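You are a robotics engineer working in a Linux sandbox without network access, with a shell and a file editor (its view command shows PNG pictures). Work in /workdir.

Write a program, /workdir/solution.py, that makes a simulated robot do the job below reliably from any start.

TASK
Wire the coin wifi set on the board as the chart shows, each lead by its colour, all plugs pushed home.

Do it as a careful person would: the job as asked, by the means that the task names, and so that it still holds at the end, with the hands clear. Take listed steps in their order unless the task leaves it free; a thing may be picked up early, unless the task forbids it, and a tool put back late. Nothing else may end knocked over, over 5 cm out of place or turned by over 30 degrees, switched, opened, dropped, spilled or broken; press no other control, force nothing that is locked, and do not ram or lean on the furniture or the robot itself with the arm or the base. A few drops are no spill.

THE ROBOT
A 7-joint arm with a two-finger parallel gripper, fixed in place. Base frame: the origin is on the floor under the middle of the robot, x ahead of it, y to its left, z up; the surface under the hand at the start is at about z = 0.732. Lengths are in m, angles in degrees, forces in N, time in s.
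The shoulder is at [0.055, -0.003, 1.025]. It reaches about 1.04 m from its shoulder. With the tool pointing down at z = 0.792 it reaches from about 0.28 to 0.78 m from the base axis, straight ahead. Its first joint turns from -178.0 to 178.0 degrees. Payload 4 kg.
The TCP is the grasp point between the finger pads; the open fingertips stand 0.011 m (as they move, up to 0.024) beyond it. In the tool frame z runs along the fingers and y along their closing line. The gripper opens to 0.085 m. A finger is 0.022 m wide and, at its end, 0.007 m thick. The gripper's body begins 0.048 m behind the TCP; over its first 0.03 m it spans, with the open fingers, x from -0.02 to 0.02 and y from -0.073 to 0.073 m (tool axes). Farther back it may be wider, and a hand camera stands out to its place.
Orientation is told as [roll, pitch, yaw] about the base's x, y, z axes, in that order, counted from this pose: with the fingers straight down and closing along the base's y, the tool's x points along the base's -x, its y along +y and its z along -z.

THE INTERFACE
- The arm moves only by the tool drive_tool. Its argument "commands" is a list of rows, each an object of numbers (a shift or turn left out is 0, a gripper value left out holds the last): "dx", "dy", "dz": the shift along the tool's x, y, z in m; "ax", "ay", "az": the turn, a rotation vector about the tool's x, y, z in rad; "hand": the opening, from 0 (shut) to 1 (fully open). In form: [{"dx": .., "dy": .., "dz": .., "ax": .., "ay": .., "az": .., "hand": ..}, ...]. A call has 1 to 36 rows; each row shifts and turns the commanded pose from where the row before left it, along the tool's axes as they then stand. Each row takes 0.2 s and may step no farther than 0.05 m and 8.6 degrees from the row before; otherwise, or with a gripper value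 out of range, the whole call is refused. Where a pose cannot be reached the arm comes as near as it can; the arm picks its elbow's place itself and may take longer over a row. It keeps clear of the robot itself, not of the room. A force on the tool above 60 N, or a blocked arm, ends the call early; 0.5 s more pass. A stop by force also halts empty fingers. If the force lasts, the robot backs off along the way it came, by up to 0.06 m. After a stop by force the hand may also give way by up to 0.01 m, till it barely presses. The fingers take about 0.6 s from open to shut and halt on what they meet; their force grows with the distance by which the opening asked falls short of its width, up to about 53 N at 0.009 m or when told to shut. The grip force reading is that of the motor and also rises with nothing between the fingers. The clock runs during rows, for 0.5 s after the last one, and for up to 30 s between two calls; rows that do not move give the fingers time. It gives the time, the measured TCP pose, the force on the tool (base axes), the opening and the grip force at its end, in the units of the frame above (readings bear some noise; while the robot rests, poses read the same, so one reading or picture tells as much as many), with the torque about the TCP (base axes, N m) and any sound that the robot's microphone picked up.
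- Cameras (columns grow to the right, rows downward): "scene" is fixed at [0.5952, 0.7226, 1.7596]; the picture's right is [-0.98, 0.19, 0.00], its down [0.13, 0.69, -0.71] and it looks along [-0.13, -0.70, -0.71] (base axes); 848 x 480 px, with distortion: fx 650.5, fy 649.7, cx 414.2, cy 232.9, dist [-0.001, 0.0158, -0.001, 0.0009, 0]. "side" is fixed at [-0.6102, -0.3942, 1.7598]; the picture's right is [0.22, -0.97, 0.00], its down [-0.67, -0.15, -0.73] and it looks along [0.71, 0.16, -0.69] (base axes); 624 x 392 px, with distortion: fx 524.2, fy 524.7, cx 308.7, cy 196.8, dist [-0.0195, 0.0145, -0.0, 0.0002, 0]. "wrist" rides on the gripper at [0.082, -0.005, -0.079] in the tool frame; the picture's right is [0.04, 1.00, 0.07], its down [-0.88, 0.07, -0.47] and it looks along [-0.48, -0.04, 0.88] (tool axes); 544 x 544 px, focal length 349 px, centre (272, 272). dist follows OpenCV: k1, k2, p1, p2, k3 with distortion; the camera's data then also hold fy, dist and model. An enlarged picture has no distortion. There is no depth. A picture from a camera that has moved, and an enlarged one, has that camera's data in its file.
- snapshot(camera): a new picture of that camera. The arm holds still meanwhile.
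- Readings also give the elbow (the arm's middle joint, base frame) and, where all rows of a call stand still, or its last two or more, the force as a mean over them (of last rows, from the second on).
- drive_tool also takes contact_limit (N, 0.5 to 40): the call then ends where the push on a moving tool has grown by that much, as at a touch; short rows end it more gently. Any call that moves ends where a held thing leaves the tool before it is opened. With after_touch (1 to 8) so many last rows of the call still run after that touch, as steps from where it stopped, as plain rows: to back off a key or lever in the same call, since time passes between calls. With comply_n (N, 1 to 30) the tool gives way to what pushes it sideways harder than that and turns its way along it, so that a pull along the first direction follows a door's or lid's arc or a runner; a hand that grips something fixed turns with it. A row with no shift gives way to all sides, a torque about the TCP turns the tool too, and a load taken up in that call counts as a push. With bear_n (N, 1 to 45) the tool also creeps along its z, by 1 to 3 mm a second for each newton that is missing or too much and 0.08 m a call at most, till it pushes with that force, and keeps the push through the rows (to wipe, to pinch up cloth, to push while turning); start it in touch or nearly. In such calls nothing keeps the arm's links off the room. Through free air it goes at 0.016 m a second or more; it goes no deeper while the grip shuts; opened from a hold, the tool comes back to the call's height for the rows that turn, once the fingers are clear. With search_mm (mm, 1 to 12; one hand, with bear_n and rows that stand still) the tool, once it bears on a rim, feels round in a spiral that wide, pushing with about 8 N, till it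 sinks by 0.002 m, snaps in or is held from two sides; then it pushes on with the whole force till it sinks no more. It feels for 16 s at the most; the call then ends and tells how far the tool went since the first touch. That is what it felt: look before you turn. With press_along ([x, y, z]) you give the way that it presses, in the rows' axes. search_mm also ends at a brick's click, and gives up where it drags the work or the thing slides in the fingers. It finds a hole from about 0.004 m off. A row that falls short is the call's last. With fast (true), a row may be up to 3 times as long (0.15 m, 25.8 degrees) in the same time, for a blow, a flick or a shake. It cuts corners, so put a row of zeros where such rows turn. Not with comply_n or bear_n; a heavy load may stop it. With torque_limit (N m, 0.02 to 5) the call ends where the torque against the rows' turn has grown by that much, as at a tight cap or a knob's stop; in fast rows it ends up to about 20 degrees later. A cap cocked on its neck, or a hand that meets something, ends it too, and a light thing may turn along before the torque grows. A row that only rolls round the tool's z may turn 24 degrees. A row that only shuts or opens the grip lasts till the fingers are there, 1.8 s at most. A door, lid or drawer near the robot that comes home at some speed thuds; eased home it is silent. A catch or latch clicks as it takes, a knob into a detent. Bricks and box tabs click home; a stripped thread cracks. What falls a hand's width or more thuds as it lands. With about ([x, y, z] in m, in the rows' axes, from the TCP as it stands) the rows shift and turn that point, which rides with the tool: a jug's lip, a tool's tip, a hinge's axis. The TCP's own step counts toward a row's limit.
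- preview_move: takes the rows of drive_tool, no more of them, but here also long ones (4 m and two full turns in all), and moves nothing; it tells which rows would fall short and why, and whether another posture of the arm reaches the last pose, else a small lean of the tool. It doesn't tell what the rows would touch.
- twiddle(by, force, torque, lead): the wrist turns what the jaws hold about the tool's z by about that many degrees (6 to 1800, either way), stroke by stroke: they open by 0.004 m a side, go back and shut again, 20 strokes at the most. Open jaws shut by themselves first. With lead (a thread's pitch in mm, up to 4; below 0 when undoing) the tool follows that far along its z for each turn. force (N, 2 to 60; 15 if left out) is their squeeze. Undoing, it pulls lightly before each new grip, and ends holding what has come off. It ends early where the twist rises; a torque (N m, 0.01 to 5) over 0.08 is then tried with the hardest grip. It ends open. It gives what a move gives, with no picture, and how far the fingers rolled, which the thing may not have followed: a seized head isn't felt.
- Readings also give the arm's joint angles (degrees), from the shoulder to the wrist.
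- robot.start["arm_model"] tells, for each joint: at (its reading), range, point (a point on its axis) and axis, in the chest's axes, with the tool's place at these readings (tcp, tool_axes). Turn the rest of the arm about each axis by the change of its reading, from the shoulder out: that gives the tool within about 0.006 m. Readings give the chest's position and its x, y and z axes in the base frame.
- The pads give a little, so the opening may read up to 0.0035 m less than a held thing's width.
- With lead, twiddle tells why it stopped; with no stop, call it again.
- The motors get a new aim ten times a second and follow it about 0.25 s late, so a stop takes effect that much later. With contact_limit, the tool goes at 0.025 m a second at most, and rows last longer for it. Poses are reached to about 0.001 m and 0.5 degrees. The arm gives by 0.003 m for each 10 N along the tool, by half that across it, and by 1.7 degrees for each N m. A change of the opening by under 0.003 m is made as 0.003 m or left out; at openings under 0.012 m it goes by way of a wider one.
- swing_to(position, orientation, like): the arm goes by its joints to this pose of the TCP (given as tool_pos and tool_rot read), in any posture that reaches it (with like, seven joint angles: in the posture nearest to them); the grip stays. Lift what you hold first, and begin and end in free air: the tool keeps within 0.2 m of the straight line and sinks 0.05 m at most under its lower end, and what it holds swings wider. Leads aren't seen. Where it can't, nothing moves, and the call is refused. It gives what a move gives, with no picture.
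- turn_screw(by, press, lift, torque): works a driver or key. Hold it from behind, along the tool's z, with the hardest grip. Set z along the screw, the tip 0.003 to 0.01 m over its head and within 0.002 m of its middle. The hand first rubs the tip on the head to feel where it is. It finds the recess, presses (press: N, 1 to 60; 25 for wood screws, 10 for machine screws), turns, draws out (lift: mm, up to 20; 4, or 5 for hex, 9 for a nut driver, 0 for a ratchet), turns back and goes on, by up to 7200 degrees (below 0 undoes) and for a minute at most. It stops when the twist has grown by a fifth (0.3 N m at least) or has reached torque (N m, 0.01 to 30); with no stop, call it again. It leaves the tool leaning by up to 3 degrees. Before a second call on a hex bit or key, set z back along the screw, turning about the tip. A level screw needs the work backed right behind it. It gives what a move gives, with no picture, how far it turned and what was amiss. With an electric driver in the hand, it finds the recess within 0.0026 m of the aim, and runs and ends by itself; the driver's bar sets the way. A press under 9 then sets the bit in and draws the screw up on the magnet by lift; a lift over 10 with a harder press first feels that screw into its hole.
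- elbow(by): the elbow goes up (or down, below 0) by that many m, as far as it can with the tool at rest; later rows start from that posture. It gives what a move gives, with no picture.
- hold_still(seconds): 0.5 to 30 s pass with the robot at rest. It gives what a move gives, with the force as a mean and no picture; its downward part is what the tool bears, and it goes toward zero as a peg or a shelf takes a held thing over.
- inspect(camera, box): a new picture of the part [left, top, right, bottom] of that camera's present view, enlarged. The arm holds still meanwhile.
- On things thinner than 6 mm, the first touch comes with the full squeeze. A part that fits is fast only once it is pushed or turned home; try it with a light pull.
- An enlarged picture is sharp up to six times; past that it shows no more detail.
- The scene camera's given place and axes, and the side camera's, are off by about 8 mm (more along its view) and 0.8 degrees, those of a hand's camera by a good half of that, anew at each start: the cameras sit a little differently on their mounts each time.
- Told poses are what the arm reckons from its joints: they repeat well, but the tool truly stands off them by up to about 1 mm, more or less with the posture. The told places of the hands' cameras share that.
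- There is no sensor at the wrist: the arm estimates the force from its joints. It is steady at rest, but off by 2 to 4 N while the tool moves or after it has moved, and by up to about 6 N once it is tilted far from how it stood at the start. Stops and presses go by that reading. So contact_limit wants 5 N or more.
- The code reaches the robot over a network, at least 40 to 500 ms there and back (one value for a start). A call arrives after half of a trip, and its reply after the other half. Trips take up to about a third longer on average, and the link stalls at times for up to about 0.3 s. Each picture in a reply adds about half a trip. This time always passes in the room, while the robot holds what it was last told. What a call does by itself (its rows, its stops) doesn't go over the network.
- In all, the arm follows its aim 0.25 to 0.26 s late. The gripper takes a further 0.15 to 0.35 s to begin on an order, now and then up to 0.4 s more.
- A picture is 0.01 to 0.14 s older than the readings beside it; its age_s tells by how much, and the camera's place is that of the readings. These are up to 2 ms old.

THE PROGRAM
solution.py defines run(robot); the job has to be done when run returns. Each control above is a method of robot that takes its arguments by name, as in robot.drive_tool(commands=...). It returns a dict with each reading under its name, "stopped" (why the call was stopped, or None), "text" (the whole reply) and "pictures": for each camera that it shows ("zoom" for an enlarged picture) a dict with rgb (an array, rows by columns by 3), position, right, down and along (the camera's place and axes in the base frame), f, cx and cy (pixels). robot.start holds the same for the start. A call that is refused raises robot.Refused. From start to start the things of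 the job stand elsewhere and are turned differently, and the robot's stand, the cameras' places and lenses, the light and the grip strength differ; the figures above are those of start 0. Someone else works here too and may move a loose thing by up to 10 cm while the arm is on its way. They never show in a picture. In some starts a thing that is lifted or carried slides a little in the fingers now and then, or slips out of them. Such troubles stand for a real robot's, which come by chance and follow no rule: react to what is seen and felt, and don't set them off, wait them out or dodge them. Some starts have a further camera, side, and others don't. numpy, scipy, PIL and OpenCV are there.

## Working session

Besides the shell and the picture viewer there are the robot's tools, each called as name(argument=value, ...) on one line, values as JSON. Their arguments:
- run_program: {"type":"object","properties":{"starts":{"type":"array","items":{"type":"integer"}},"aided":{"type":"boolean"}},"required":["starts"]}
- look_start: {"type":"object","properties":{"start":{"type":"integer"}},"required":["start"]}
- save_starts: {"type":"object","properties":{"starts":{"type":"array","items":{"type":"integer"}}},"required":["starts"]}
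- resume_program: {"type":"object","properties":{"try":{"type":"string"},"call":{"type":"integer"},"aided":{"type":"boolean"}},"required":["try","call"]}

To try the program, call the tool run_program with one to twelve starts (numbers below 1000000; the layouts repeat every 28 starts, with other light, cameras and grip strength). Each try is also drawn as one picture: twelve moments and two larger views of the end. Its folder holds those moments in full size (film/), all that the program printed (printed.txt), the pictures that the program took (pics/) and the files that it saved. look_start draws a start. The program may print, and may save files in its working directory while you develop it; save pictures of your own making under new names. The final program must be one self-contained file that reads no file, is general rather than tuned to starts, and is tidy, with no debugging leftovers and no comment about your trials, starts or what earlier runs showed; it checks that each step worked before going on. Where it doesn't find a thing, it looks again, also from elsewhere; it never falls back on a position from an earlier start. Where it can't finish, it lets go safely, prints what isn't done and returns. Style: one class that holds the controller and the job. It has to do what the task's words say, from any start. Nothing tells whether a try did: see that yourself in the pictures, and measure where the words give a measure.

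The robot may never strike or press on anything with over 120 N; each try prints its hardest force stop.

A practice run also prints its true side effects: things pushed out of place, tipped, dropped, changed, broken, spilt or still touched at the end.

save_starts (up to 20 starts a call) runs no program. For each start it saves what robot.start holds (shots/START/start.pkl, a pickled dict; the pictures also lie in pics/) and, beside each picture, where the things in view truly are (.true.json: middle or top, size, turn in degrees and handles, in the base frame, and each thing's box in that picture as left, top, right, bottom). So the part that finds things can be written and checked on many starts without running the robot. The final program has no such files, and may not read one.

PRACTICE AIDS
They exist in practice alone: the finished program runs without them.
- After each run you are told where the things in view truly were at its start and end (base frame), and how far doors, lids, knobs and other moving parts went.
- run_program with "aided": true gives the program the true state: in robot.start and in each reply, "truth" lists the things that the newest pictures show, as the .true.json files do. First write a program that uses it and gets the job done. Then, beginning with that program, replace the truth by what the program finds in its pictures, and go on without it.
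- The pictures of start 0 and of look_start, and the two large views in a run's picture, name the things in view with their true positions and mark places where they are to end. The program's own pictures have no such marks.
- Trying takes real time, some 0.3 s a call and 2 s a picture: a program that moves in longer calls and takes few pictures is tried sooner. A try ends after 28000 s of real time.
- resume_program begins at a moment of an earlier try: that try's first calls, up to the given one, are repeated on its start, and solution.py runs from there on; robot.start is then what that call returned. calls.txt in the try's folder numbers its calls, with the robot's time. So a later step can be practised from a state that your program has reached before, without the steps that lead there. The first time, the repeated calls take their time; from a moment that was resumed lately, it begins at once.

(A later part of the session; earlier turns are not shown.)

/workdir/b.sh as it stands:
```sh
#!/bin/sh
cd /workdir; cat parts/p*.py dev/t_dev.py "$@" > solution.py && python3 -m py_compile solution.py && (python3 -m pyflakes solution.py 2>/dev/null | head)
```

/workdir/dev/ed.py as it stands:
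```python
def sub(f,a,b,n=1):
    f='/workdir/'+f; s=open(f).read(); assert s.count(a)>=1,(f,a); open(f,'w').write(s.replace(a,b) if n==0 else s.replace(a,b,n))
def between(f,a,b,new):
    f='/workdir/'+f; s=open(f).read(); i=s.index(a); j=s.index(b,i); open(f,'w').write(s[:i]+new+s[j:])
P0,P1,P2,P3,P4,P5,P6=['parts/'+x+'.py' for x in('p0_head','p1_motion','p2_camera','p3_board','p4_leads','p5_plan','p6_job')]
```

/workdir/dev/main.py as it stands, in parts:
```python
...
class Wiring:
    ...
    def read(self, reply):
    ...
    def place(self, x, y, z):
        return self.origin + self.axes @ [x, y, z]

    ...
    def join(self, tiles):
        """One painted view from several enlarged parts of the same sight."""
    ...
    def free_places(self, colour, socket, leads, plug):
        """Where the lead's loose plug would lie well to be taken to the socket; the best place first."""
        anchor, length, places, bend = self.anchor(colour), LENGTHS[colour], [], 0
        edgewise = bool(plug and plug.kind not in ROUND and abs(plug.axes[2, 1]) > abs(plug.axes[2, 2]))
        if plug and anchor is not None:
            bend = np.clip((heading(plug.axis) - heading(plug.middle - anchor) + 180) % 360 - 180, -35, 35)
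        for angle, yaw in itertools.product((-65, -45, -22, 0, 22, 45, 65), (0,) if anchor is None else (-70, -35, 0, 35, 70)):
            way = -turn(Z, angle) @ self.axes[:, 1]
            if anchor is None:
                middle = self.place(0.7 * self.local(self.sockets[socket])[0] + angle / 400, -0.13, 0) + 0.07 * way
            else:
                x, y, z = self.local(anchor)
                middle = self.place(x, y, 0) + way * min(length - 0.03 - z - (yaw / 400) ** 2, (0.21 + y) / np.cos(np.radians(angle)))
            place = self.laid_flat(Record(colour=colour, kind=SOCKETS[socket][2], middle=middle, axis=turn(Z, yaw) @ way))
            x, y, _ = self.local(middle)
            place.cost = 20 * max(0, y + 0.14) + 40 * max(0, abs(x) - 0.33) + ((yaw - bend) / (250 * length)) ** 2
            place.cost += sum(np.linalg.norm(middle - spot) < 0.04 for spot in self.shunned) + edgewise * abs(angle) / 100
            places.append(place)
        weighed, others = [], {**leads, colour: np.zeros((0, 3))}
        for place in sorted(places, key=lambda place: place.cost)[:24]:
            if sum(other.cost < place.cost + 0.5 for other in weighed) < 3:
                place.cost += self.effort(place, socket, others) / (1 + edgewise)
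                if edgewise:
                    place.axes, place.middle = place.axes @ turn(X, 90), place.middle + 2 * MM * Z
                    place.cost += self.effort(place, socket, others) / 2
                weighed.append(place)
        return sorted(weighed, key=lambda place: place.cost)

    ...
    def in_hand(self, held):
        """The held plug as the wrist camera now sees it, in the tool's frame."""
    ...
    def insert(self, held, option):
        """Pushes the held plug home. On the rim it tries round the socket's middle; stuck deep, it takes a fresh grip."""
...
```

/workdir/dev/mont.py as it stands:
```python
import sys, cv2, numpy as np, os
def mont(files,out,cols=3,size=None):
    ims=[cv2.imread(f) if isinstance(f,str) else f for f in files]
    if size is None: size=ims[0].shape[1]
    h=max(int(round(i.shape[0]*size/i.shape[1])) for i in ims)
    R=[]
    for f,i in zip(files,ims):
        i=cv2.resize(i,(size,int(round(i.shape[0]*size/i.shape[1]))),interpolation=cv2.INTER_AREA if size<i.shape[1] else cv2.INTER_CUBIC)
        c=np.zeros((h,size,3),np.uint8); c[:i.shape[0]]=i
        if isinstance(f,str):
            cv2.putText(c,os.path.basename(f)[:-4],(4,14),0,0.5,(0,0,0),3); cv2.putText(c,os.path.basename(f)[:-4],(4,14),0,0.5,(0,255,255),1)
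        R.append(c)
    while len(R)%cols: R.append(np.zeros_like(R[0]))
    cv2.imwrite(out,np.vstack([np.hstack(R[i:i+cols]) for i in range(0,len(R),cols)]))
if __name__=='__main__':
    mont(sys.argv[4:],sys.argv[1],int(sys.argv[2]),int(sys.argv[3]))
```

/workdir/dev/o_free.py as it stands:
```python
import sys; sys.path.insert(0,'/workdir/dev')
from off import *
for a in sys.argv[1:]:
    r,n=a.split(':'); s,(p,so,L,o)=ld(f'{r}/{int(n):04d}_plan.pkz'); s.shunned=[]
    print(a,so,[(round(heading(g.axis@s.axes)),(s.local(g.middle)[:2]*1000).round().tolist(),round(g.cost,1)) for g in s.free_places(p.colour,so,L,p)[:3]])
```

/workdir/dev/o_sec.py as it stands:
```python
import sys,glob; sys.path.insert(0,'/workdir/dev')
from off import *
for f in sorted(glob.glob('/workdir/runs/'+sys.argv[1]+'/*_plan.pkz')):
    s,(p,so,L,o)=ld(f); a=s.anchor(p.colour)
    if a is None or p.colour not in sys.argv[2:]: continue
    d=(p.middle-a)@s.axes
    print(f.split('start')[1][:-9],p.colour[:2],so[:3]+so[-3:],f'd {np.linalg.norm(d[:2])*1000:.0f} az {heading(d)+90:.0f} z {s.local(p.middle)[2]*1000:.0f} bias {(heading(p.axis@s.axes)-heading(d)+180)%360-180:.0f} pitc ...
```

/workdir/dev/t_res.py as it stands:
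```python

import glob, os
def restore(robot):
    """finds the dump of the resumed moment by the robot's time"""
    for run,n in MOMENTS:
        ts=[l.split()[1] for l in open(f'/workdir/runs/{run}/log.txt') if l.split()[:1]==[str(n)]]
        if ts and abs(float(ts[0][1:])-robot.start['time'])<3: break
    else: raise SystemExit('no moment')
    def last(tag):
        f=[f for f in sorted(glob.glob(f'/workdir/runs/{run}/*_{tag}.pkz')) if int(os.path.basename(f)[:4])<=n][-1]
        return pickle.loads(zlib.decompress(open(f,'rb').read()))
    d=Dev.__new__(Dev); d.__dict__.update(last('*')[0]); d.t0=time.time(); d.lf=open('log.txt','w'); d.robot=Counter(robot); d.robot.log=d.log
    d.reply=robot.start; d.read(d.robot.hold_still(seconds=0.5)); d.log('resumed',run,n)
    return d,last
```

```bash
cd /workdir && python3 - <<'E'
import sys; sys.path.insert(0,'dev')
from ed import *
sub(P5,''' + edgewise * abs(angle) / 100
''','''
            place.cost += 0 if anchor is None else 3 * (length - np.linalg.norm(middle - anchor))
''')
E
python3 dev/o_free.py 010_start0:1209 | sed 's/np.float64//g'; cat > dev/x3.py <<'E'
MOMENTS=[('010_start12',307),('010_start20',569),('010_start1',451),('010_start15',1082)]
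def run(robot):
    s,last=restore(robot)
    o=last('plan')[1][3]; v,plug,held=last('hand')[1]
    print(s.insert(s.in_hand(held),o)); print(''.join(l[:260]+'\n' for l in open('log.txt').read().replace('  ',' ').split('\n')))
E
./b.sh dev/t_res.py dev/x3.py
```

```text
010_start0:1209 router LAN [(10, [257.0, -171.0], (4.5)), (-25, [264.0, -174.0], (4.5)), (-100, [-220.0, -210.0], (4.5))]
```

resume_program(try="010_start12", call=307, aided=true)

```text
start 12: the program ran to its end; ended at 485 s after 22 calls; force stops 0; side effects: wifi orange lead a is still touched; picture: runs/014_start12/film.png
truly, at the start (base frame, m): blue lead middle [0.497, -0.043, 0.731]; blue plug middle [0.563, 0.164, 0.734], turned -28.0 degrees; blue plug middle [0.44, -0.259, 0.734], turned 170.0 degrees; red lead middle [0.478, 0.028, 0.731]; red plug middle [0.46, 0.154, 0.733], turned -18.0 degrees; red plug middle [0.515, -0.098, 0.733], turned -167.0 degrees; yellow lead middle [0.394, -0.309, 0.73]; yellow plug middle [0.424, -0.137, 0.734], turned -3.0 degrees; yellow plug middle [0.358, -0.482, 0.734], turned 173.0 degrees; orange lead middle [0.389, 0.018, 0.73]; orange plug middle [0.433, 0.197, 0.733], turned -7.0 degrees; orange plug middle [0.344, -0.162, 0.733], turned 170.0 degrees; white lead middle [0.391, -0.378, 0.732]; white plug middle [0.373, -0.249, 0.733], turned -3.0 degrees; white plug middle [0.41, -0.506, 0.732], turned -174.0 degrees; green lead middle [0.385, 0.107, 0.731]
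truly, at the end (base frame, m): blue lead middle [0.498, -0.043, 0.731]; blue plug middle [0.563, 0.164, 0.734], turned -28.0 degrees; blue plug middle [0.438, -0.26, 0.734], turned 168.0 degrees; red lead middle [0.478, 0.028, 0.731]; red plug middle [0.46, 0.154, 0.733], turned -18.0 degrees; red plug middle [0.515, -0.098, 0.734], turned -167.0 degrees; yellow lead middle [0.394, -0.31, 0.73]; yellow plug middle [0.424, -0.136, 0.734], turned -3.0 degrees; yellow plug middle [0.358, -0.483, 0.734], turned 173.0 degrees; orange lead middle [0.545, -0.118, 0.795]; orange plug middle [0.595, -0.038, 0.79], turned 58.0 degrees; orange plug middle [0.396, -0.121, 0.736], turned 72.0 degrees; white lead middle [0.637, -0.055, 0.833]; white plug middle [0.605, 0.002, 0.791], turned 76.0 degrees; white plug middle [0.612, -0.116, 0.78], turned 77.0 degrees; green lead middle [0.385, 0.107, 0.731]
True
1 t468 resumed 010_start12 307
2 t468 hand 0.61 w 10.9 [ 0.2 -0.2 0.4] [-0. -0.1 -0. ] TRUE err [ 0.5 -0.2 0.3] yaw -49.6 tilt -0.6 (1) [ 14.  48. -12. 125. 113.  59. -168.] [-0.4 -0.7 1.5]
15 t480 wiggle 25
17 t481 heard drive_tool snap
22 t485 press 0.5:3 1.4:6 2.9:10 3.0:14 4.1:18 4.9:20 5.2:26 7.4:26 9.6:28 9.6:31 top [-0.  0.1 1.8 1.3] end [ 0.2 0.8 1.4 -0.4] 1
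```

```bash
cd /workdir && python3 - <<'E'
import sys; sys.path.insert(0,'dev')
from ed import *
sub(P5,'''3 * (length - np.linalg.norm(middle - anchor))
''','''3 * (length - np.linalg.norm(middle - anchor)) + np.linalg.norm(middle - self.sockets[socket])
''')
E
./b.sh; cd dev; python3 o_plan.py 010_start4 | cut -c1-150; nproc; free -g | head -2
```

```text
16 [0.295 0.599 1.216 2.477] 0.3313817232847214
2
               total        used        free      shared  buff/cache   available
Mem:               3           0           3           0           0           3
```

run_program(starts=[1,12,15,20,2,3,6,7,8], aided=true)

```text
start 1: the program ran to its end; ended at 2366 s after 1657 calls; force stops 0; side effects: none; picture: runs/015_start1/film.png
truly, at the start (base frame, m): blue lead middle [0.421, -0.289, 0.732]; blue plug middle [0.46, -0.095, 0.735], turned 21.0 degrees; blue plug middle [0.299, -0.471, 0.734], turned 152.0 degrees; red lead middle [0.494, -0.126, 0.733]; red plug middle [0.543, -0.006, 0.733], turned -34.0 degrees; red plug middle [0.491, -0.253, 0.734], turned -170.0 degrees; yellow lead middle [0.268, -0.56, 0.731]; yellow plug middle [0.361, -0.411, 0.734], turned -17.0 degrees; yellow plug middle [0.201, -0.721, 0.734], turned 167.0 degrees; orange lead middle [0.449, -0.159, 0.731]; orange plug middle [0.579, -0.027, 0.733], turned -43.0 degrees; orange plug middle [0.316, -0.287, 0.733], turned 137.0 degrees; white lead middle [0.191, -0.548, 0.731]; white plug middle [0.28, -0.456, 0.732], turned -58.0 degrees; white plug middle [0.159, -0.664, 0.732], turned -174.0 degrees; green lead middle [0.418, -0.159, 0.733]
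truly, at the end (base frame, m): blue lead middle [0.557, -0.244, 0.799]; blue plug middle [0.501, -0.339, 0.776], turned -122.0 degrees; blue plug middle [0.659, -0.115, 0.778], turned -122.0 degrees; red lead middle [0.634, -0.206, 0.843]; red plug middle [0.626, -0.167, 0.779], turned 64.0 degrees; red plug middle [0.59, -0.227, 0.789], turned 67.0 degrees; yellow lead middle [0.349, -0.569, 0.805]; yellow plug middle [0.401, -0.492, 0.776], turned -122.0 degrees; yellow plug middle [0.293, -0.654, 0.781], turned -123.0 degrees; orange lead middle [0.531, -0.395, 0.842]; orange plug middle [0.451, -0.501, 0.777], turned 129.0 degrees; orange plug middle [0.546, -0.294, 0.789], turned 86.0 degrees; white lead middle [0.574, -0.324, 0.839]; white plug middle [0.568, -0.26, 0.789], turned 57.0 degrees; white plug middle [0.534, -0.374, 0.779], turned 58.0 degrees; green lead middle [0.481, -0.424, 0.827]
seated 14

start 12: the program ran to its end; ended at 1559 s after 1134 calls; force stops 0; side effects: none; picture: runs/015_start12/film.png
truly, at the start (base frame, m): blue lead middle [0.497, -0.043, 0.731]; blue plug middle [0.563, 0.164, 0.734], turned -28.0 degrees; blue plug middle [0.44, -0.259, 0.734], turned 170.0 degrees; red lead middle [0.478, 0.028, 0.731]; red plug middle [0.46, 0.154, 0.733], turned -18.0 degrees; red plug middle [0.515, -0.098, 0.733], turned -167.0 degrees; yellow lead middle [0.394, -0.309, 0.73]; yellow plug middle [0.424, -0.137, 0.734], turned -3.0 degrees; yellow plug middle [0.358, -0.482, 0.734], turned 173.0 degrees; orange lead middle [0.389, 0.018, 0.73]; orange plug middle [0.433, 0.197, 0.733], turned -7.0 degrees; orange plug middle [0.344, -0.162, 0.733], turned 170.0 degrees; white lead middle [0.391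, -0.378, 0.732]; white plug middle [0.373, -0.249, 0.733], turned -3.0 degrees; white plug middle [0.41, -0.506, 0.732], turned -174.0 degrees; green lead middle [0.385, 0.107, 0.731]
truly, at the end (base frame, m): blue lead middle [0.647, 0.019, 0.846]; blue plug middle [0.568, -0.092, 0.777], turned 76.0 degrees; blue plug middle [0.643, 0.17, 0.78], turned 77.0 degrees; red lead middle [0.655, 0.079, 0.828]; red plug middle [0.628, 0.108, 0.781], turned 60.0 degrees; red plug middle [0.615, 0.042, 0.79], turned 180.0 degrees; yellow lead middle [0.527, -0.366, 0.855]; yellow plug middle [0.523, -0.273, 0.777], turned 77.0 degrees; yellow plug middle [0.474, -0.46, 0.783], turned 75.0 degrees; orange lead middle [0.624, -0.152, 0.848]; orange plug middle [0.595, -0.038, 0.791], turned 47.0 degrees; orange plug middle [0.575, -0.264, 0.779], turned 87.0 degrees; white lead middle [0.634, -0.054, 0.839]; white plug middle [0.605, 0.002, 0.791], turned 78.0 degrees; white plug middle [0.612, -0.116, 0.78], turned 79.0 degrees; green lead middle [0.573, -0.173, 0.816]
seated 14

start 15: the program ran to its end; ended at 2231 s after 1276 calls; force stops 0; side effects: none; picture: runs/015_start15/film.png
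truly, at the start (base frame, m): blue lead middle [0.47, -0.252, 0.729]; blue plug middle [0.57, -0.064, 0.731], turned -13.0 degrees; blue plug middle [0.296, -0.382, 0.731], turned 114.0 degrees; red lead middle [0.628, -0.077, 0.728]; red plug middle [0.672, 0.032, 0.73], turned 20.0 degrees; red plug middle [0.56, -0.187, 0.73], turned 152.0 degrees; yellow lead middle [0.435, -0.244, 0.73]; yellow plug middle [0.459, -0.076, 0.732], turned 0.0 degrees; yellow plug middle [0.354, -0.399, 0.731], turned 145.0 degrees; orange lead middle [0.532, -0.032, 0.729]; orange plug middle [0.618, 0.128, 0.731], turned -47.0 degrees; orange plug middle [0.411, -0.135, 0.73], turned 81.0 degrees; white lead middle [0.444, -0.337, 0.728]; white plug middle [0.534, -0.242, 0.729], turned -44.0 degrees; white plug middle [0.377, -0.445, 0.729], turned 158.0 degrees; green lead middle [0.561, 0.029, 0.728]
truly, at the end (base frame, m): blue lead middle [0.735, -0.121, 0.856]; blue plug middle [0.777, 0.014, 0.776], turned 58.0 degrees; blue plug middle [0.62, -0.21, 0.774], turned 57.0 degrees; red lead middle [0.746, -0.077, 0.848]; red plug middle [0.742, -0.04, 0.778], turned 53.0 degrees; red plug middle [0.708, -0.099, 0.788], turned 46.0 degrees; yellow lead middle [0.493, -0.452, 0.851]; yellow plug middle [0.518, -0.366, 0.774], turned 57.0 degrees; yellow plug middle [0.412, -0.528, 0.78], turned 57.0 degrees; orange lead middle [0.653, -0.273, 0.835]; orange plug middle [0.571, -0.375, 0.776], turned 156.0 degrees; orange plug middle [0.663, -0.168, 0.788], turned 51.0 degrees; white lead middle [0.673, -0.168, 0.807]; white plug middle [0.686, -0.133, 0.789], turned 59.0 degrees; white plug middle [0.654, -0.246, 0.778], turned 59.0 degrees; green lead middle [0.596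, -0.292, 0.833]
seated 14

start 20: the program ran to its end; ended at 2090 s after 1333 calls; force stops 0; side effects: none; picture: runs/015_start20/film.png
truly, at the start (base frame, m): blue lead middle [0.532, -0.358, 0.732]; blue plug middle [0.693, -0.204, 0.731], turned -47.0 degrees; blue plug middle [0.435, -0.536, 0.767], turned 178.0 degrees; red lead middle [0.553, -0.318, 0.728]; red plug middle [0.616, -0.203, 0.73], turned -30.0 degrees; red plug middle [0.493, -0.435, 0.73], turned 151.0 degrees; yellow lead middle [0.32, -0.528, 0.728]; yellow plug middle [0.433, -0.392, 0.731], turned -47.0 degrees; yellow plug middle [0.2, -0.658, 0.731], turned 128.0 degrees; orange lead middle [0.548, -0.272, 0.728]; orange plug middle [0.637, -0.118, 0.73], turned -36.0 degrees; orange plug middle [0.404, -0.361, 0.73], turned 85.0 degrees; white lead middle [0.312, -0.515, 0.729]; white plug middle [0.438, -0.479, 0.73], turned -76.0 degrees; white plug middle [0.192, -0.56, 0.729], turned 115.0 degrees; green lead middle [0.456, -0.156, 0.726]
truly, at the end (base frame, m): blue lead middle [0.665, -0.42, 0.835]; blue plug middle [0.526, -0.47, 0.773], turned 44.0 degrees; blue plug middle [0.732, -0.289, 0.774], turned 43.0 degrees; red lead middle [0.687, -0.371, 0.84]; red plug middle [0.688, -0.331, 0.776], turned 37.0 degrees; red plug middle [0.639, -0.383, 0.785], turned 46.0 degrees; yellow lead middle [0.353, -0.676, 0.843]; yellow plug middle [0.393, -0.595, 0.773], turned 44.0 degrees; yellow plug middle [0.25, -0.727, 0.778], turned 43.0 degrees; orange lead middle [0.534, -0.522, 0.809]; orange plug middle [0.44, -0.615, 0.774], turned 106.0 degrees; orange plug middle [0.582, -0.436, 0.785], turned 52.0 degrees; white lead middle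 [0.601, -0.477, 0.832]; white plug middle [0.61, -0.409, 0.786], turned 44.0 degrees; white plug middle [0.549, -0.512, 0.776], turned 46.0 degrees; green lead middle [0.487, -0.535, 0.816]
seated 14

start 2: the program ran to its end; ended at 3361 s after 2263 calls; force stops 1, the hardest at 60 N; side effects: none; picture: runs/015_start2/film.png
truly, at the start (base frame, m): blue lead middle [0.555, -0.257, 0.731]; blue plug middle [0.666, -0.064, 0.735], turned -29.0 degrees; blue plug middle [0.422, -0.438, 0.735], turned 144.0 degrees; red lead middle [0.639, -0.209, 0.732]; red plug middle [0.674, -0.093, 0.734], turned -13.0 degrees; red plug middle [0.564, -0.312, 0.734], turned 137.0 degrees; yellow lead middle [0.411, -0.451, 0.733]; yellow plug middle [0.54, -0.343, 0.735], turned -75.0 degrees; yellow plug middle [0.332, -0.605, 0.735], turned 152.0 degrees; orange lead middle [0.526, -0.173, 0.731]; orange plug middle [0.631, -0.021, 0.734], turned -37.0 degrees; orange plug middle [0.405, -0.312, 0.734], turned 143.0 degrees; white lead middle [0.292, -0.527, 0.731]; white plug middle [0.337, -0.404, 0.733], turned -27.0 degrees; white plug middle [0.251, -0.645, 0.733], turned 134.0 degrees; green lead middle [0.573, -0.11, 0.736]
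truly, at the end (base frame, m): blue lead middle [0.758, -0.276, 0.829]; blue plug middle [0.628, -0.337, 0.776], turned 52.0 degrees; blue plug middle [0.805, -0.128, 0.778], turned 52.0 degrees; red lead middle [0.776, -0.217, 0.838]; red plug middle [0.767, -0.176, 0.78], turned 47.0 degrees; red plug middle [0.726, -0.234, 0.789], turned 47.0 degrees; yellow lead middle [0.482, -0.565, 0.851]; yellow plug middle [0.392, -0.632, 0.782], turned 52.0 degrees; yellow plug middle [0.515, -0.481, 0.776], turned 53.0 degrees; orange lead middle [0.648, -0.389, 0.834]; orange plug middle [0.564, -0.493, 0.778], turned 128.0 degrees; orange plug middle [0.678, -0.295, 0.79], turned 23.0 degrees; white lead middle [0.647, -0.271, 0.794]; white plug middle [0.702, -0.265, 0.79], turned 53.0 degrees; white plug middle [0.561, -0.221, 0.736], turned 35.0 degrees; green lead middle [0.602, -0.417, 0.825]
ows[i:i + 36], **options))["stopped"]:
                 ~~~~~~~~~~~~~~~~~~~~~^^^^^^^^^^^^^^^^^^^^^^^^^^^^^^^^^^^^
  File "solution.py", line 1431, in f
    if time.time()-s.t0>WALL: raise KeyboardInterrupt('wall')
                              ^^^^^^^^^^^^^^^^^^^^^^^^^^^^^^^
KeyboardInterrupt: wall

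seated 13

start 3: the program ran to its end; ended at 2364 s after 1837 calls; force stops 0; side effects: none; picture: runs/015_start3/film.png
truly, at the start (base frame, m): blue lead middle [0.333, -0.449, 0.733]; blue plug middle [0.445, -0.256, 0.735], turned -39.0 degrees; blue plug middle [0.168, -0.579, 0.736], turned 90.0 degrees; red lead middle [0.444, -0.359, 0.732]; red plug middle [0.541, -0.271, 0.735], turned -43.0 degrees; red plug middle [0.367, -0.461, 0.735], turned 151.0 degrees; yellow lead middle [0.287, -0.518, 0.734]; yellow plug middle [0.328, -0.362, 0.735], turned 1.0 degrees; yellow plug middle [0.169, -0.635, 0.736], turned 110.0 degrees; orange lead middle [0.419, -0.218, 0.734]; orange plug middle [0.556, -0.093, 0.736], turned -59.0 degrees; orange plug middle [0.287, -0.347, 0.735], turned 118.0 degrees; white lead middle [0.134, -0.526, 0.732]; white plug middle [0.217, -0.435, 0.734], turned -54.0 degrees; white plug middle [0.093, -0.641, 0.733], turned 143.0 degrees; green lead middle [0.453, -0.168, 0.733]
truly, at the end (base frame, m): blue lead middle [0.609, -0.401, 0.846]; blue plug middle [0.469, -0.451, 0.779], turned 43.0 degrees; blue plug middle [0.678, -0.275, 0.781], turned 42.0 degrees; red lead middle [0.629, -0.364, 0.845]; red plug middle [0.631, -0.318, 0.782], turned 35.0 degrees; red plug middle [0.583, -0.366, 0.792], turned 23.0 degrees; yellow lead middle [0.287, -0.651, 0.853]; yellow plug middle [0.33, -0.575, 0.779], turned 41.0 degrees; yellow plug middle [0.185, -0.703, 0.785], turned 42.0 degrees; orange lead middle [0.465, -0.535, 0.825]; orange plug middle [0.522, -0.422, 0.792], turned 58.0 degrees; orange plug middle [0.379, -0.597, 0.78], turned 51.0 degrees; white lead middle [0.545,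 -0.455, 0.841]; white plug middle [0.553, -0.394, 0.793], turned 42.0 degrees; white plug middle [0.492, -0.495, 0.782], turned 42.0 degrees; green lead middle [0.425, -0.522, 0.823]
seated 14

start 6: the program ran to its end; ended at 1803 s after 1328 calls; force stops 0; side effects: none; picture: runs/015_start6/film.png
truly, at the start (base frame, m): blue lead middle [0.375, -0.368, 0.733]; blue plug middle [0.549, -0.222, 0.736], turned -50.0 degrees; blue plug middle [0.2, -0.513, 0.736], turned 129.0 degrees; red lead middle [0.477, -0.113, 0.733]; red plug middle [0.596, -0.056, 0.736], turned -70.0 degrees; red plug middle [0.371, -0.189, 0.736], turned 132.0 degrees; yellow lead middle [0.249, -0.496, 0.733]; yellow plug middle [0.383, -0.381, 0.736], turned -46.0 degrees; yellow plug middle [0.104, -0.598, 0.736], turned 132.0 degrees; orange lead middle [0.495, -0.178, 0.733]; orange plug middle [0.66, -0.094, 0.736], turned -67.0 degrees; orange plug middle [0.318, -0.226, 0.736], turned 89.0 degrees; white lead middle [0.122, -0.452, 0.733]; white plug middle [0.237, -0.417, 0.735], turned -98.0 degrees; white plug middle [0.079, -0.551, 0.734], turned -176.0 degrees; green lead middle [0.392, -0.094, 0.734]
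truly, at the end (base frame, m): blue lead middle [0.65, -0.271, 0.845]; blue plug middle [0.709, -0.146, 0.782], turned 46.0 degrees; blue plug middle [0.508, -0.331, 0.78], turned 45.0 degrees; red lead middle [0.673, -0.23, 0.832]; red plug middle [0.619, -0.241, 0.794], turned 125.0 degrees; red plug middle [0.663, -0.191, 0.784], turned 51.0 degrees; yellow lead middle [0.332, -0.539, 0.858]; yellow plug middle [0.237, -0.597, 0.786], turned 46.0 degrees; yellow plug middle [0.375, -0.463, 0.78], turned 45.0 degrees; orange lead middle [0.523, -0.404, 0.854]; orange plug middle [0.559, -0.3, 0.794], turned 55.0 degrees; orange plug middle [0.426, -0.482, 0.782], turned 76.0 degrees; white lead middle [0.583, -0.332, 0.844]; white plug middle [0.589, -0.27, 0.794], turned 46.0 degrees; white plug middle [0.534, -0.374, 0.783], turned 47.0 degrees; green lead middle [0.459, -0.383, 0.833]
seated 14

start 7: the program ran to its end; ended at 1647 s after 1181 calls; force stops 0; side effects: none; picture: runs/015_start7/film.png
truly, at the start (base frame, m): blue lead middle [0.521, -0.046, 0.728]; blue plug middle [0.475, 0.155, 0.731], turned 34.0 degrees; blue plug middle [0.477, -0.26, 0.731], turned 167.0 degrees; red lead middle [0.504, 0.117, 0.728]; red plug middle [0.523, 0.246, 0.73], turned -8.0 degrees; red plug middle [0.486, -0.013, 0.73], turned 172.0 degrees; yellow lead middle [0.479, -0.33, 0.73]; yellow plug middle [0.534, -0.168, 0.731], turned -10.0 degrees; yellow plug middle [0.37, -0.463, 0.731], turned 123.0 degrees; orange lead middle [0.438, 0.086, 0.728]; orange plug middle [0.454, 0.27, 0.73], turned -5.0 degrees; orange plug middle [0.422, -0.099, 0.73], turned 175.0 degrees; white lead middle [0.456, -0.299, 0.73]; white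 plug middle [0.431, -0.171, 0.729], turned 11.0 degrees; white plug middle [0.479, -0.427, 0.73], turned -170.0 degrees; green lead middle [0.344, 0.148, 0.723]
truly, at the end (base frame, m): blue lead middle [0.678, 0.062, 0.839]; blue plug middle [0.604, -0.065, 0.773], turned 83.0 degrees; blue plug middle [0.648, 0.205, 0.775], turned 83.0 degrees; red lead middle [0.662, 0.11, 0.843]; red plug middle [0.641, 0.144, 0.776], turned 65.0 degrees; red plug middle [0.635, 0.073, 0.786], turned 82.0 degrees; yellow lead middle [0.601, -0.331, 0.839]; yellow plug middle [0.555, -0.44, 0.778], turned 83.0 degrees; yellow plug middle [0.581, -0.247, 0.773], turned 83.0 degrees; orange lead middle [0.654, -0.124, 0.837]; orange plug middle [0.63, -0.233, 0.775], turned 180.0 degrees; orange plug middle [0.625, -0.005, 0.786], turned 110.0 degrees; white lead middle [0.665, -0.02, 0.834]; white plug middle [0.63, 0.035, 0.786], turned 83.0 degrees; white plug middle [0.649, -0.083, 0.776], turned 81.0 degrees; green lead middle [0.604, -0.151, 0.793]
seated 14

start 8: the program ran to its end; ended at 1726 s after 1028 calls; force stops 0; side effects: none; picture: runs/015_start8/film.png
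truly, at the start (base frame, m): blue lead middle [0.538, -0.142, 0.732]; blue plug middle [0.575, 0.082, 0.735], turned -10.0 degrees; blue plug middle [0.531, -0.367, 0.735], turned -177.0 degrees; red lead middle [0.533, 0.134, 0.732]; red plug middle [0.599, 0.247, 0.734], turned -16.0 degrees; red plug middle [0.48, 0.016, 0.734], turned 161.0 degrees; yellow lead middle [0.421, -0.278, 0.732]; yellow plug middle [0.471, -0.111, 0.735], turned -15.0 degrees; yellow plug middle [0.406, -0.448, 0.735], turned -165.0 degrees; orange lead middle [0.455, 0.074, 0.732]; orange plug middle [0.484, 0.253, 0.734], turned -24.0 degrees; orange plug middle [0.491, -0.096, 0.734], turned -150.0 degrees; white lead middle [0.485, -0.286, 0.732]; white plug middle [0.51, -0.169, 0.734], turned 2.0 degrees; white plug middle [0.435, -0.396, 0.733], turned 129.0 degrees; green lead middle [0.432, 0.118, 0.732]
truly, at the end (base frame, m): blue lead middle [0.683, 0.064, 0.838]; blue plug middle [0.656, 0.222, 0.78], turned -95.0 degrees; blue plug middle [0.617, -0.048, 0.778], turned 85.0 degrees; red lead middle [0.681, 0.137, 0.834]; red plug middle [0.646, 0.091, 0.792], turned 144.0 degrees; red plug middle [0.649, 0.158, 0.782], turned 78.0 degrees; yellow lead middle [0.614, -0.32, 0.855]; yellow plug middle [0.597, -0.234, 0.778], turned 85.0 degrees; yellow plug middle [0.575, -0.426, 0.784], turned 84.0 degrees; orange lead middle [0.687, -0.098, 0.827]; orange plug middle [0.637, 0.008, 0.792], turned 88.0 degrees; orange plug middle [0.648, -0.217, 0.78], turned 132.0 degrees; white lead middle [0.675, 0.003, 0.833]; white plug middle [0.642, 0.05, 0.792], turned 85.0 degrees; white plug middle [0.664, -0.066, 0.782], turned 85.0 degrees; green lead middle [0.631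, -0.129, 0.826]
seated 14
```

```bash
cd /workdir && mkdir -p old/v3 && cp parts/* old/v3/; ./sm 015
```

```text
1: WH WH5 OR or:grip@344 or:grip@393 OR RE RE gr:under@625 GR GR PU PU ye:awk@986 YE YE bl:awk@1203 bl:awk@1265 bl:awk@1321 bl:awk@1383 bl:awk@1430 bl:awk@1491 BL BL check 1657 t2366 END 14 wall 2874 cpu 176
12: wh:grip@102 WH WH5 OR OR RE RE GR GR PU PU YE YE BL bl:awk@1027 BL check 1134 t1559 END 14 wall 1817 cpu 89
15: wh:awk@120 WH refused@226 WH OR OR RE RE GR gr:turn@633 GR PU PU YE ye:awk@951 ye:awk@992 ye:grip@1031 YE BL BL check 1276 t2230 END 14 wall 2462 cpu 122
2: WH wh:awk@163 wh:awk@206 wh:grip@245 stop@292 wh:grip@294 wh:grip@341 wh:under@394 wh:awk@453 wh:awk@514 OR OR RE RE GR GR PU PU YE4 YE BL bl:awk@1293 BL wh:awk@1400 wh:awk@1436 wh:awk@1480 wh:awk@1523 wh:awk@1557 wh:awk@1594 wh:awk@1629 wh:awk@1675 wh:awk@1710 wh:awk@1747 wh:awk@1789 wh:awk@1825 wh:awk@1871 wh:awk@1907 wh:awk@1943 wh:awk@1977 tug@2012 tug@2014 wh:awk@2017 wh:awk@2063 wh:awk@2108 wh:awk@2154 wh:awk@2192 wh:awk@2230 2264 t3353 END 13 wall 3600 cpu 388
20: wh:awk@130 wh:noin@188 WH WH OR2 or:awk@447 OR RE RE GR gr:slip@732 stop@792 GR2 PU PU YE tug@1058 ye:slip@1064 YE BL bl:awk@1226 BL check 1333 t2090 END 14 wall 2369 cpu 118
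3: WH wh:unseen@259 wh:unseen@360 wh:unseen@461 wh:unseen@562 wh:unseen@662 wh:unseen@760 wh:unseen@861 WH OR or:under@1026 or:awk@1079 OR RE RE GR GR PU PU YE YE BL bl:awk@1730 BL check 1837 t2363 END 14 wall 2601 cpu 178
6: WH WH3 or:awk@273 OR4 OR3 RE RE GR gr:awk@718 GR4 PU PU YE2 YE BL4 bl:awk@1225 BL check 1328 t1803 END 14 wall 2216 cpu 112
7: WH WH OR OR RE RE gr:noin@519 gr:grip@573 GR gr:awk@669 GR PU PU YE YE BL bl:awk@1080 BL check 1181 t1647 END 14 wall 2108 cpu 114
8: WH WH OR OR RE RE GR GR PU2 PU YE YE bl:awk@845 BL BL check 1028 t1725 END 14 wall 2019 cpu 83
```

```bash
cd /workdir && ./lg 015_start2 125 520 160 | grep -v "survey\|SETB\|pre 0"; python3 dev/o_sec.py 015_start2 white | tail -22; python3 dev/mont.py /tmp/a.jpg 2 700 runs/015_start2/{0164,0295,1524,2109}_setback.jpg
```

```text
126 press 0.9:4 1.8:7 1.9:10 2.0:14 2.1:17 2.2:20 8.1:17 8.0:19 top [-0.3 0.3 -0.4 3 ] end [-0.3 0.8 -0.7 1.6] 2
129 SEATED white
151 measure white usb-c [1.9 -102 9.7] yaw -87 pitch -29 roll -12 fit 0.55 TRUE err [0.2 -0.3 1.1] yaw -5.7 tilt 2.7 (58)
151 plan controller 5V 46 NONE best 4.2
161 pinch cost 0.6 w 0.0 [0.4 -74.4 29.8] span 0.034 goal [-192.3 -142 3.7] -147 1.2
185 measure white usb-c [6.4 -109.3 6.1] yaw -81 pitch -15 roll 9 fit 0.67 TRUE err [0.2 -0.4 0.1] yaw -1.3 tilt -0.4 (75)
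185 plan controller 5V 17 NONE best 4.3
204 pinch cost 0.1 w 0.0 [16.6 -108.6 37.9] span 0.033 goal [-192.3 -142 3.7] -147 1.2
228 measure white usb-c [6.7 -109.3 6.3] yaw -81 pitch -15 roll -9 fit 0.64 TRUE err [0.2 -0.2 0.1] yaw -1.2 tilt 0.3 (75)
229 plan controller 5V 11 cost 4.31 slant 57 clutter 4.1 open 21 room 3.7 rolls [9.2 -6.4] swerve 0 n 22 cam B yz -0.16
243 grip w 0.0 gap 11.6 dp [-1.1 -4.8 4.7] [-1.8 -5.5 12.2]
245 REACH row 5 (row 5: joint 6 at its end; short by 0.012 m and 0.0 degrees) [-39.0, 64.0, -10.8, 17.7, 3.0, 117.8, 8.1]
267 measure white usb-c [17.9 -93.7 10.7] yaw -35 pitch 1 roll 13 fit 0.40 TRUE err [1.8 24.1 -1.3] yaw 49.0 tilt 17.3 (74)
276 measure white usb-c [2.8 -112.9 6.7] yaw -85 pitch -17 roll 5 fit 0.66 TRUE err [0.1 0.8 0.6] yaw -0.9 tilt -0.6 (74)
277 plan controller 5V 12 cost 3.95 slant 57 clutter 3.2 open 17 room 5.8 rolls [-1.7 -6.4] swerve 0 n 21 cam B yz 0.09
292 STOP drive_tool  3: the force on the tool passed its limit at 60 N [-26.2, 66.1, 14.9, 50.0, -8.7, 81.3, 1.4]
292 grip w 0.0 gap 11.6 dp [0.1 -0.7 3.3] [1.9 -0.6 0.3]
316 measure white usb-c [1.4 -85.1 15.2] yaw 37 pitch -50 roll 35 fit 0.21 TRUE err [-2.1 23.5 -15.3] yaw 100.4 tilt -45.6 (86)
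325 measure white usb-c [8.8 -112.5 6.1] yaw -66 pitch -4 roll 4 fit 0.72 TRUE err [0.7 0.3 0.8] yaw -1.8 tilt -0.1 (86)
326 plan controller 5V 7 cost 5.08 slant 63 clutter 3.6 open 21 room 3.2 rolls [19.1 -6.4] swerve 0 n 23 cam B yz 0.06
339 grip w 0.0 gap 11.6 dp [0.3 0.6 1.6] [3 -1.3 4.8]
341 REACH row 6 (row 6: joint 6 at its end; short by 0.018 m and 1.0 degrees) [-26.4, 63.5, 19.3, 18.9, -5.9, 118.1, 21.4]
363 measure white usb-c [4.1 -79.4 16.8] yaw 50 pitch -61 roll -3 fit 0.29 
372 measure white usb-c [-79.5 -28.7 43.1] yaw 120 pitch -5 roll 60 fit 0.13 
381 measure white usb-c [11.8 -112.4 4.3] yaw -60 pitch -3 roll 5 fit 0.71 TRUE err [0.4 0.5 0.9] yaw -0.5 tilt 0.0 (87)
382 plan controller 5V 7 cost 6.67 slant 69 clutter 3.3 open 21 room 0.7 rolls [24.4 -6.4] swerve 0 n 23 cam B yz 0.09
416 measure white usb-c [3.5 -79.2 18.3] yaw 37 pitch -61 roll -10 fit 0.28 
425 measure white usb-c [-78.9 -28.6 34.9] yaw 118 pitch -35 roll 43 fit 0.12 
434 measure white usb-c [12 -112.1 4.9] yaw -60 pitch -3 roll 8 fit 0.62 TRUE err [0.2 1 1.4] yaw -0.4 tilt -0.0 (87)
434 plan controller 5V 1 NONE best 8.4
451 pinch cost 1.4 w 0.0 [-10.9 -79.9 11.2] span 0.04 goal [-192.3 -142 3.7] -147 1.2
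475 measure white usb-c [3.9 -79.1 16.8] yaw -174 pitch 66 roll -15 fit 0.39 
484 measure white usb-c [-80 -27.9 39.9] yaw 119 pitch -19 roll 54 fit 0.13 
493 measure white usb-c [11.9 -111.9 4.3] yaw -61 pitch -3 roll 5 fit 0.70 TRUE err [0.2 -0.1 0.9] yaw -0.3 tilt -0.0 (87)
493 plan controller 5V 4 NONE best 8.3
512 pinch cost 4.0 w 0.0 [-57.6 -64.6 78.5] span 0.112 goal [-192.3 -142 3.7] -147 1.2
2/1422 wh con 5V d 135 az 31 z 5 bias -69 pitch 0 roll -6 -
2/1458 wh con 5V d 120 az 18 z 5 bias -71 pitch 0 roll -12 -
2/1502 wh con 5V d 129 az -16 z 5 bias -43 pitch -4 roll -12 -
2/1545 wh con 5V d 129 az -14 z 5 bias -41 pitch -2 roll -14 -
2/1579 wh con 5V d 112 az -28 z 5 bias -50 pitch 0 roll -12 -
2/1617 wh con 5V d 150 az 60 z 11 bias -79 pitch -36 roll -8 -
2/1652 wh con 5V d 86 az -40 z 6 bias -60 pitch -1 roll -31 -
2/1698 wh con 5V d 125 az 43 z 8 bias -74 pitch -24 roll -10 -
2/1732 wh con 5V d 128 az 43 z 8 bias -71 pitch -23 roll -10 -
2/1769 wh con 5V d 82 az -17 z 6 bias -64 pitch -0 roll 7 -
2/1811 wh con 5V d 102 az -48 z 6 bias -48 pitch -1 roll -11 -
2/1848 wh con 5V d 129 az 74 z 49 bias -109 pitch -54 roll -10 -
2/1893 wh con 5V d 129 az -56 z 7 bias -55 pitch -13 roll 9 -
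2/1930 wh con 5V d 147 az 20 z 7 bias -51 pitch -16 roll -10 -
2/1965 wh con 5V d 143 az 0 z 7 bias -50 pitch -17 roll 8 -
2/1999 wh con 5V d 147 az 3 z 6 bias -40 pitch -17 roll 8 -
2/2039 wh con 5V d 135 az 60 z 12 bias -80 pitch -42 roll -8 -
2/2086 wh con 5V d 98 az -8 z 6 bias -65 pitch -3 roll -13 -
2/2130 wh con 5V d 106 az -5 z 4 bias -55 pitch -0 roll -9 -
2/2177 wh con 5V d 99 az -47 z 6 bias -60 pitch -5 roll -11 -
2/2215 wh con 5V d 115 az -42 z 6 bias -47 pitch -10 roll 11 -
2/2253 wh con 5V d 148 az 21 z 6 bias -38 pitch -16 roll 9 -
```

View /tmp/a.jpg

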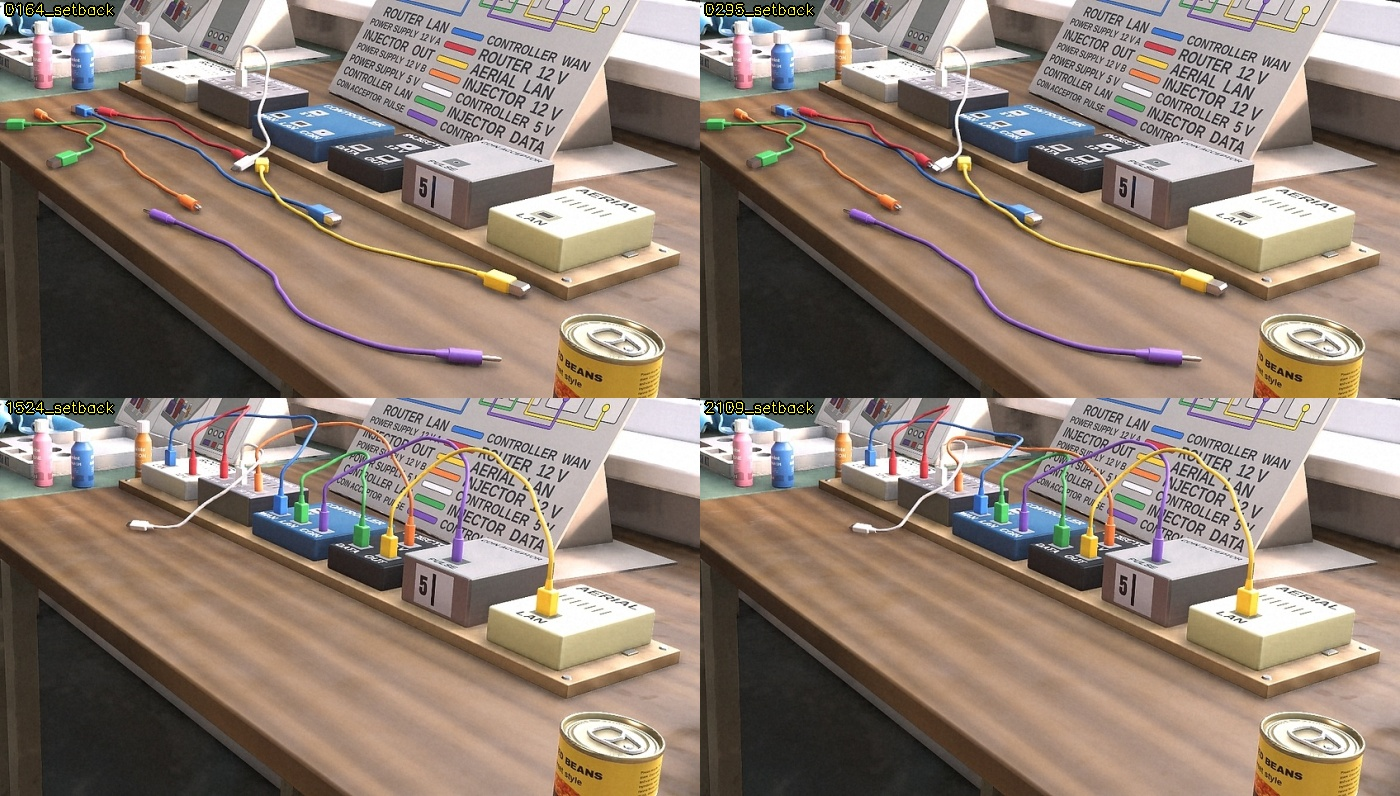

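```bash
cd /workdir && grep -h " pinch " runs/015_start2/log.txt | awk '{printf "%s/%s ", $7, $0 ~ /span 0 /?"P":"c"}'; echo; ./lg 015_start1 1125 1560 150 | grep -v "survey\|SETB\|pre 0\|elbow" | sed 's/TRUE.*//'; python3 dev/mont.py /tmp/a.jpg 2 700 runs/015_start1/{1204,1384}_setback.jpg runs/015_start3/{0260,0862}_setback.jpg
```

```text
0.0/c 0.0/c 0.0/c 0.0/c 2.7/c 11.5/P 12.0/P 1.3/c 0.5/c 13.5/P 13.2/P 11.5/P 2.0/c 0.8/c 11.5/P 5.3/c 2.5/c 2.5/c 5.5/c 11.5/P 0.8/c 11.5/P 11.5/P 0.8/c 1.3/c 5.5/c 12.0/P 
1130 wiggle 17
1133 heard drive_tool snap
1139 press 0.4:1 1.5:5 2.1:7 3.0:10 3.7:13 6.8:11 6.9:16 6.9:19 8.0:18 8.0:22 12.5:20 12.5:22 top [-0 -0.5 0.7 -1.7] end [0.8 -0.1 1.4 0.2] 1
1142 SEATED yellow
1173 measure blue rj45 [-114.7 -212 6.4] yaw -51 pitch 0 roll 90 fit 0.81 
1173 plan controller WAN 0 NONE best 9.0
1173 plan router LAN 0 NONE best 9.0
1182 measure blue rj45 [44.9 -160.6 7.7] yaw -60 pitch 0 roll 89 fit 0.83 
1182 plan controller WAN 0 NONE best 9.0
1182 plan router LAN 0 NONE best 9.0
1199 pinch cost 0.0 w 1.3 [-134.8 -183.3 6.2] span 0.035 goal [198.2 -159.6 7.8] -25 4.2
1241 measure blue rj45 [81.5 -227.9 7.3] yaw -29 pitch 1 roll -89 fit 0.88 
1241 plan controller WAN 0 NONE best 9.0
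1241 plan router LAN 0 NONE best 9.0
1250 measure blue rj45 [195.2 -157.7 7.6] yaw -41 pitch -0 roll 90 fit 0.93 
1250 plan controller WAN 0 NONE best 9.0
1250 plan router LAN 0 NONE best 9.0
1261 pinch cost 0.2 w 2.0 [53.6 -210.1 7.8] span 0.033 goal [-253.7 -159.6 7.8] -155 4.2
1287 measure blue rj45 [159.3 -149.4 7.5] yaw -21 pitch 1 roll 89 fit 0.92 
1287 plan controller WAN 0 NONE best 9.0
1287 plan router LAN 0 NONE best 9.0
1296 measure blue rj45 [122.9 -131.6 8.3] yaw 149 pitch 6 roll -67 fit 0.17 
1305 measure blue rj45 [-98 -85 5.1] yaw -163 pitch 9 roll -66 fit 0.16 
1317 pinch cost 0.2 w 1.5 [127 -138 3.4] span 0.034 goal [-189.8 -179.5 7.8] -135 4.4
1360 measure blue rj45 [-156.9 -196.5 6.7] yaw -60 pitch 0 roll 90 fit 0.75 
1360 plan controller WAN 0 NONE best 9.0
1360 plan router LAN 0 NONE best 9.0
1369 measure blue rj45 [-223.1 -172.6 8.2] yaw -173 pitch 5 roll 84 fit 0.86 
1369 plan controller WAN 0 NONE best 9.0
1369 plan router LAN 0 NONE best 9.0
1379 pinch cost 0.2 w 6.0 [-169.9 -173.9 6.6] span 0.026 goal [-27.8 -200 7.8] -90 4.6
1405 measure blue rj45 [-219 -242.6 5.9] yaw -94 pitch -0 roll 90 fit 0.85 
1405 plan controller WAN 0 NONE best 9.0
1405 plan router LAN 0 NONE best 9.0
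1414 measure blue rj45 [3.3 -208.4 6.9] yaw -80 pitch 1 roll 89 fit 0.82 
1414 plan controller WAN 0 NONE best 9.0
1414 plan router LAN 0 NONE best 9.0
1425 pinch cost 0.2 w 5.6 [-217 -216.6 6 ] span 0.026 goal [134.2 -179.5 7.8] -45 5.4
1468 measure blue rj45 [21.1 -209.2 7.1] yaw -26 pitch 1 roll 89 fit 0.92 
1468 plan controller WAN 0 NONE best 9.0
1468 plan router LAN 0 NONE best 9.0
1477 measure blue rj45 [144.9 -167.1 7 ] yaw -52 pitch 0 roll 90 fit 0.94 
1477 plan controller WAN 0 NONE best 9.0
1477 plan router LAN 0 NONE best 9.0
1487 pinch cost 0.3 w 1.3 [-5.6 -195.4 2.4] span 0.03 goal [-109 -194.9 7.8] -112 5.5
1513 measure blue rj45 [-105 -238.7 8.4] yaw -71 pitch 0 roll -41 fit 0.73 
1514 plan controller WAN 11 cost 3.24 slant 33 clutter 0.0 open 27 room 0.3 rolls [194.2 142.2] swerve -41 n 57 cam A yz -0.00
1528 grip w 18.1 gap 18.5 dp [-0.2 -0.6 0.1] [1.3 -0.8 4.1]
1534 hand 0.50 w 18.1 [1 0.2 0.7] [0 0 -0.1] 
1545 wiggle 17
1549 heard drive_tool snap
1553 press 0.9:2 2.0:4 2.0:9 2.0:13 2.1:18 7.9:11 7.9:16 8.0:21 13.7:18 13.7:21 top [-0.3 -1.2 -0.7 -2.6] end [-0.1 -0.7 -1.4 -4.4] 2
1556 SEATED blue
```

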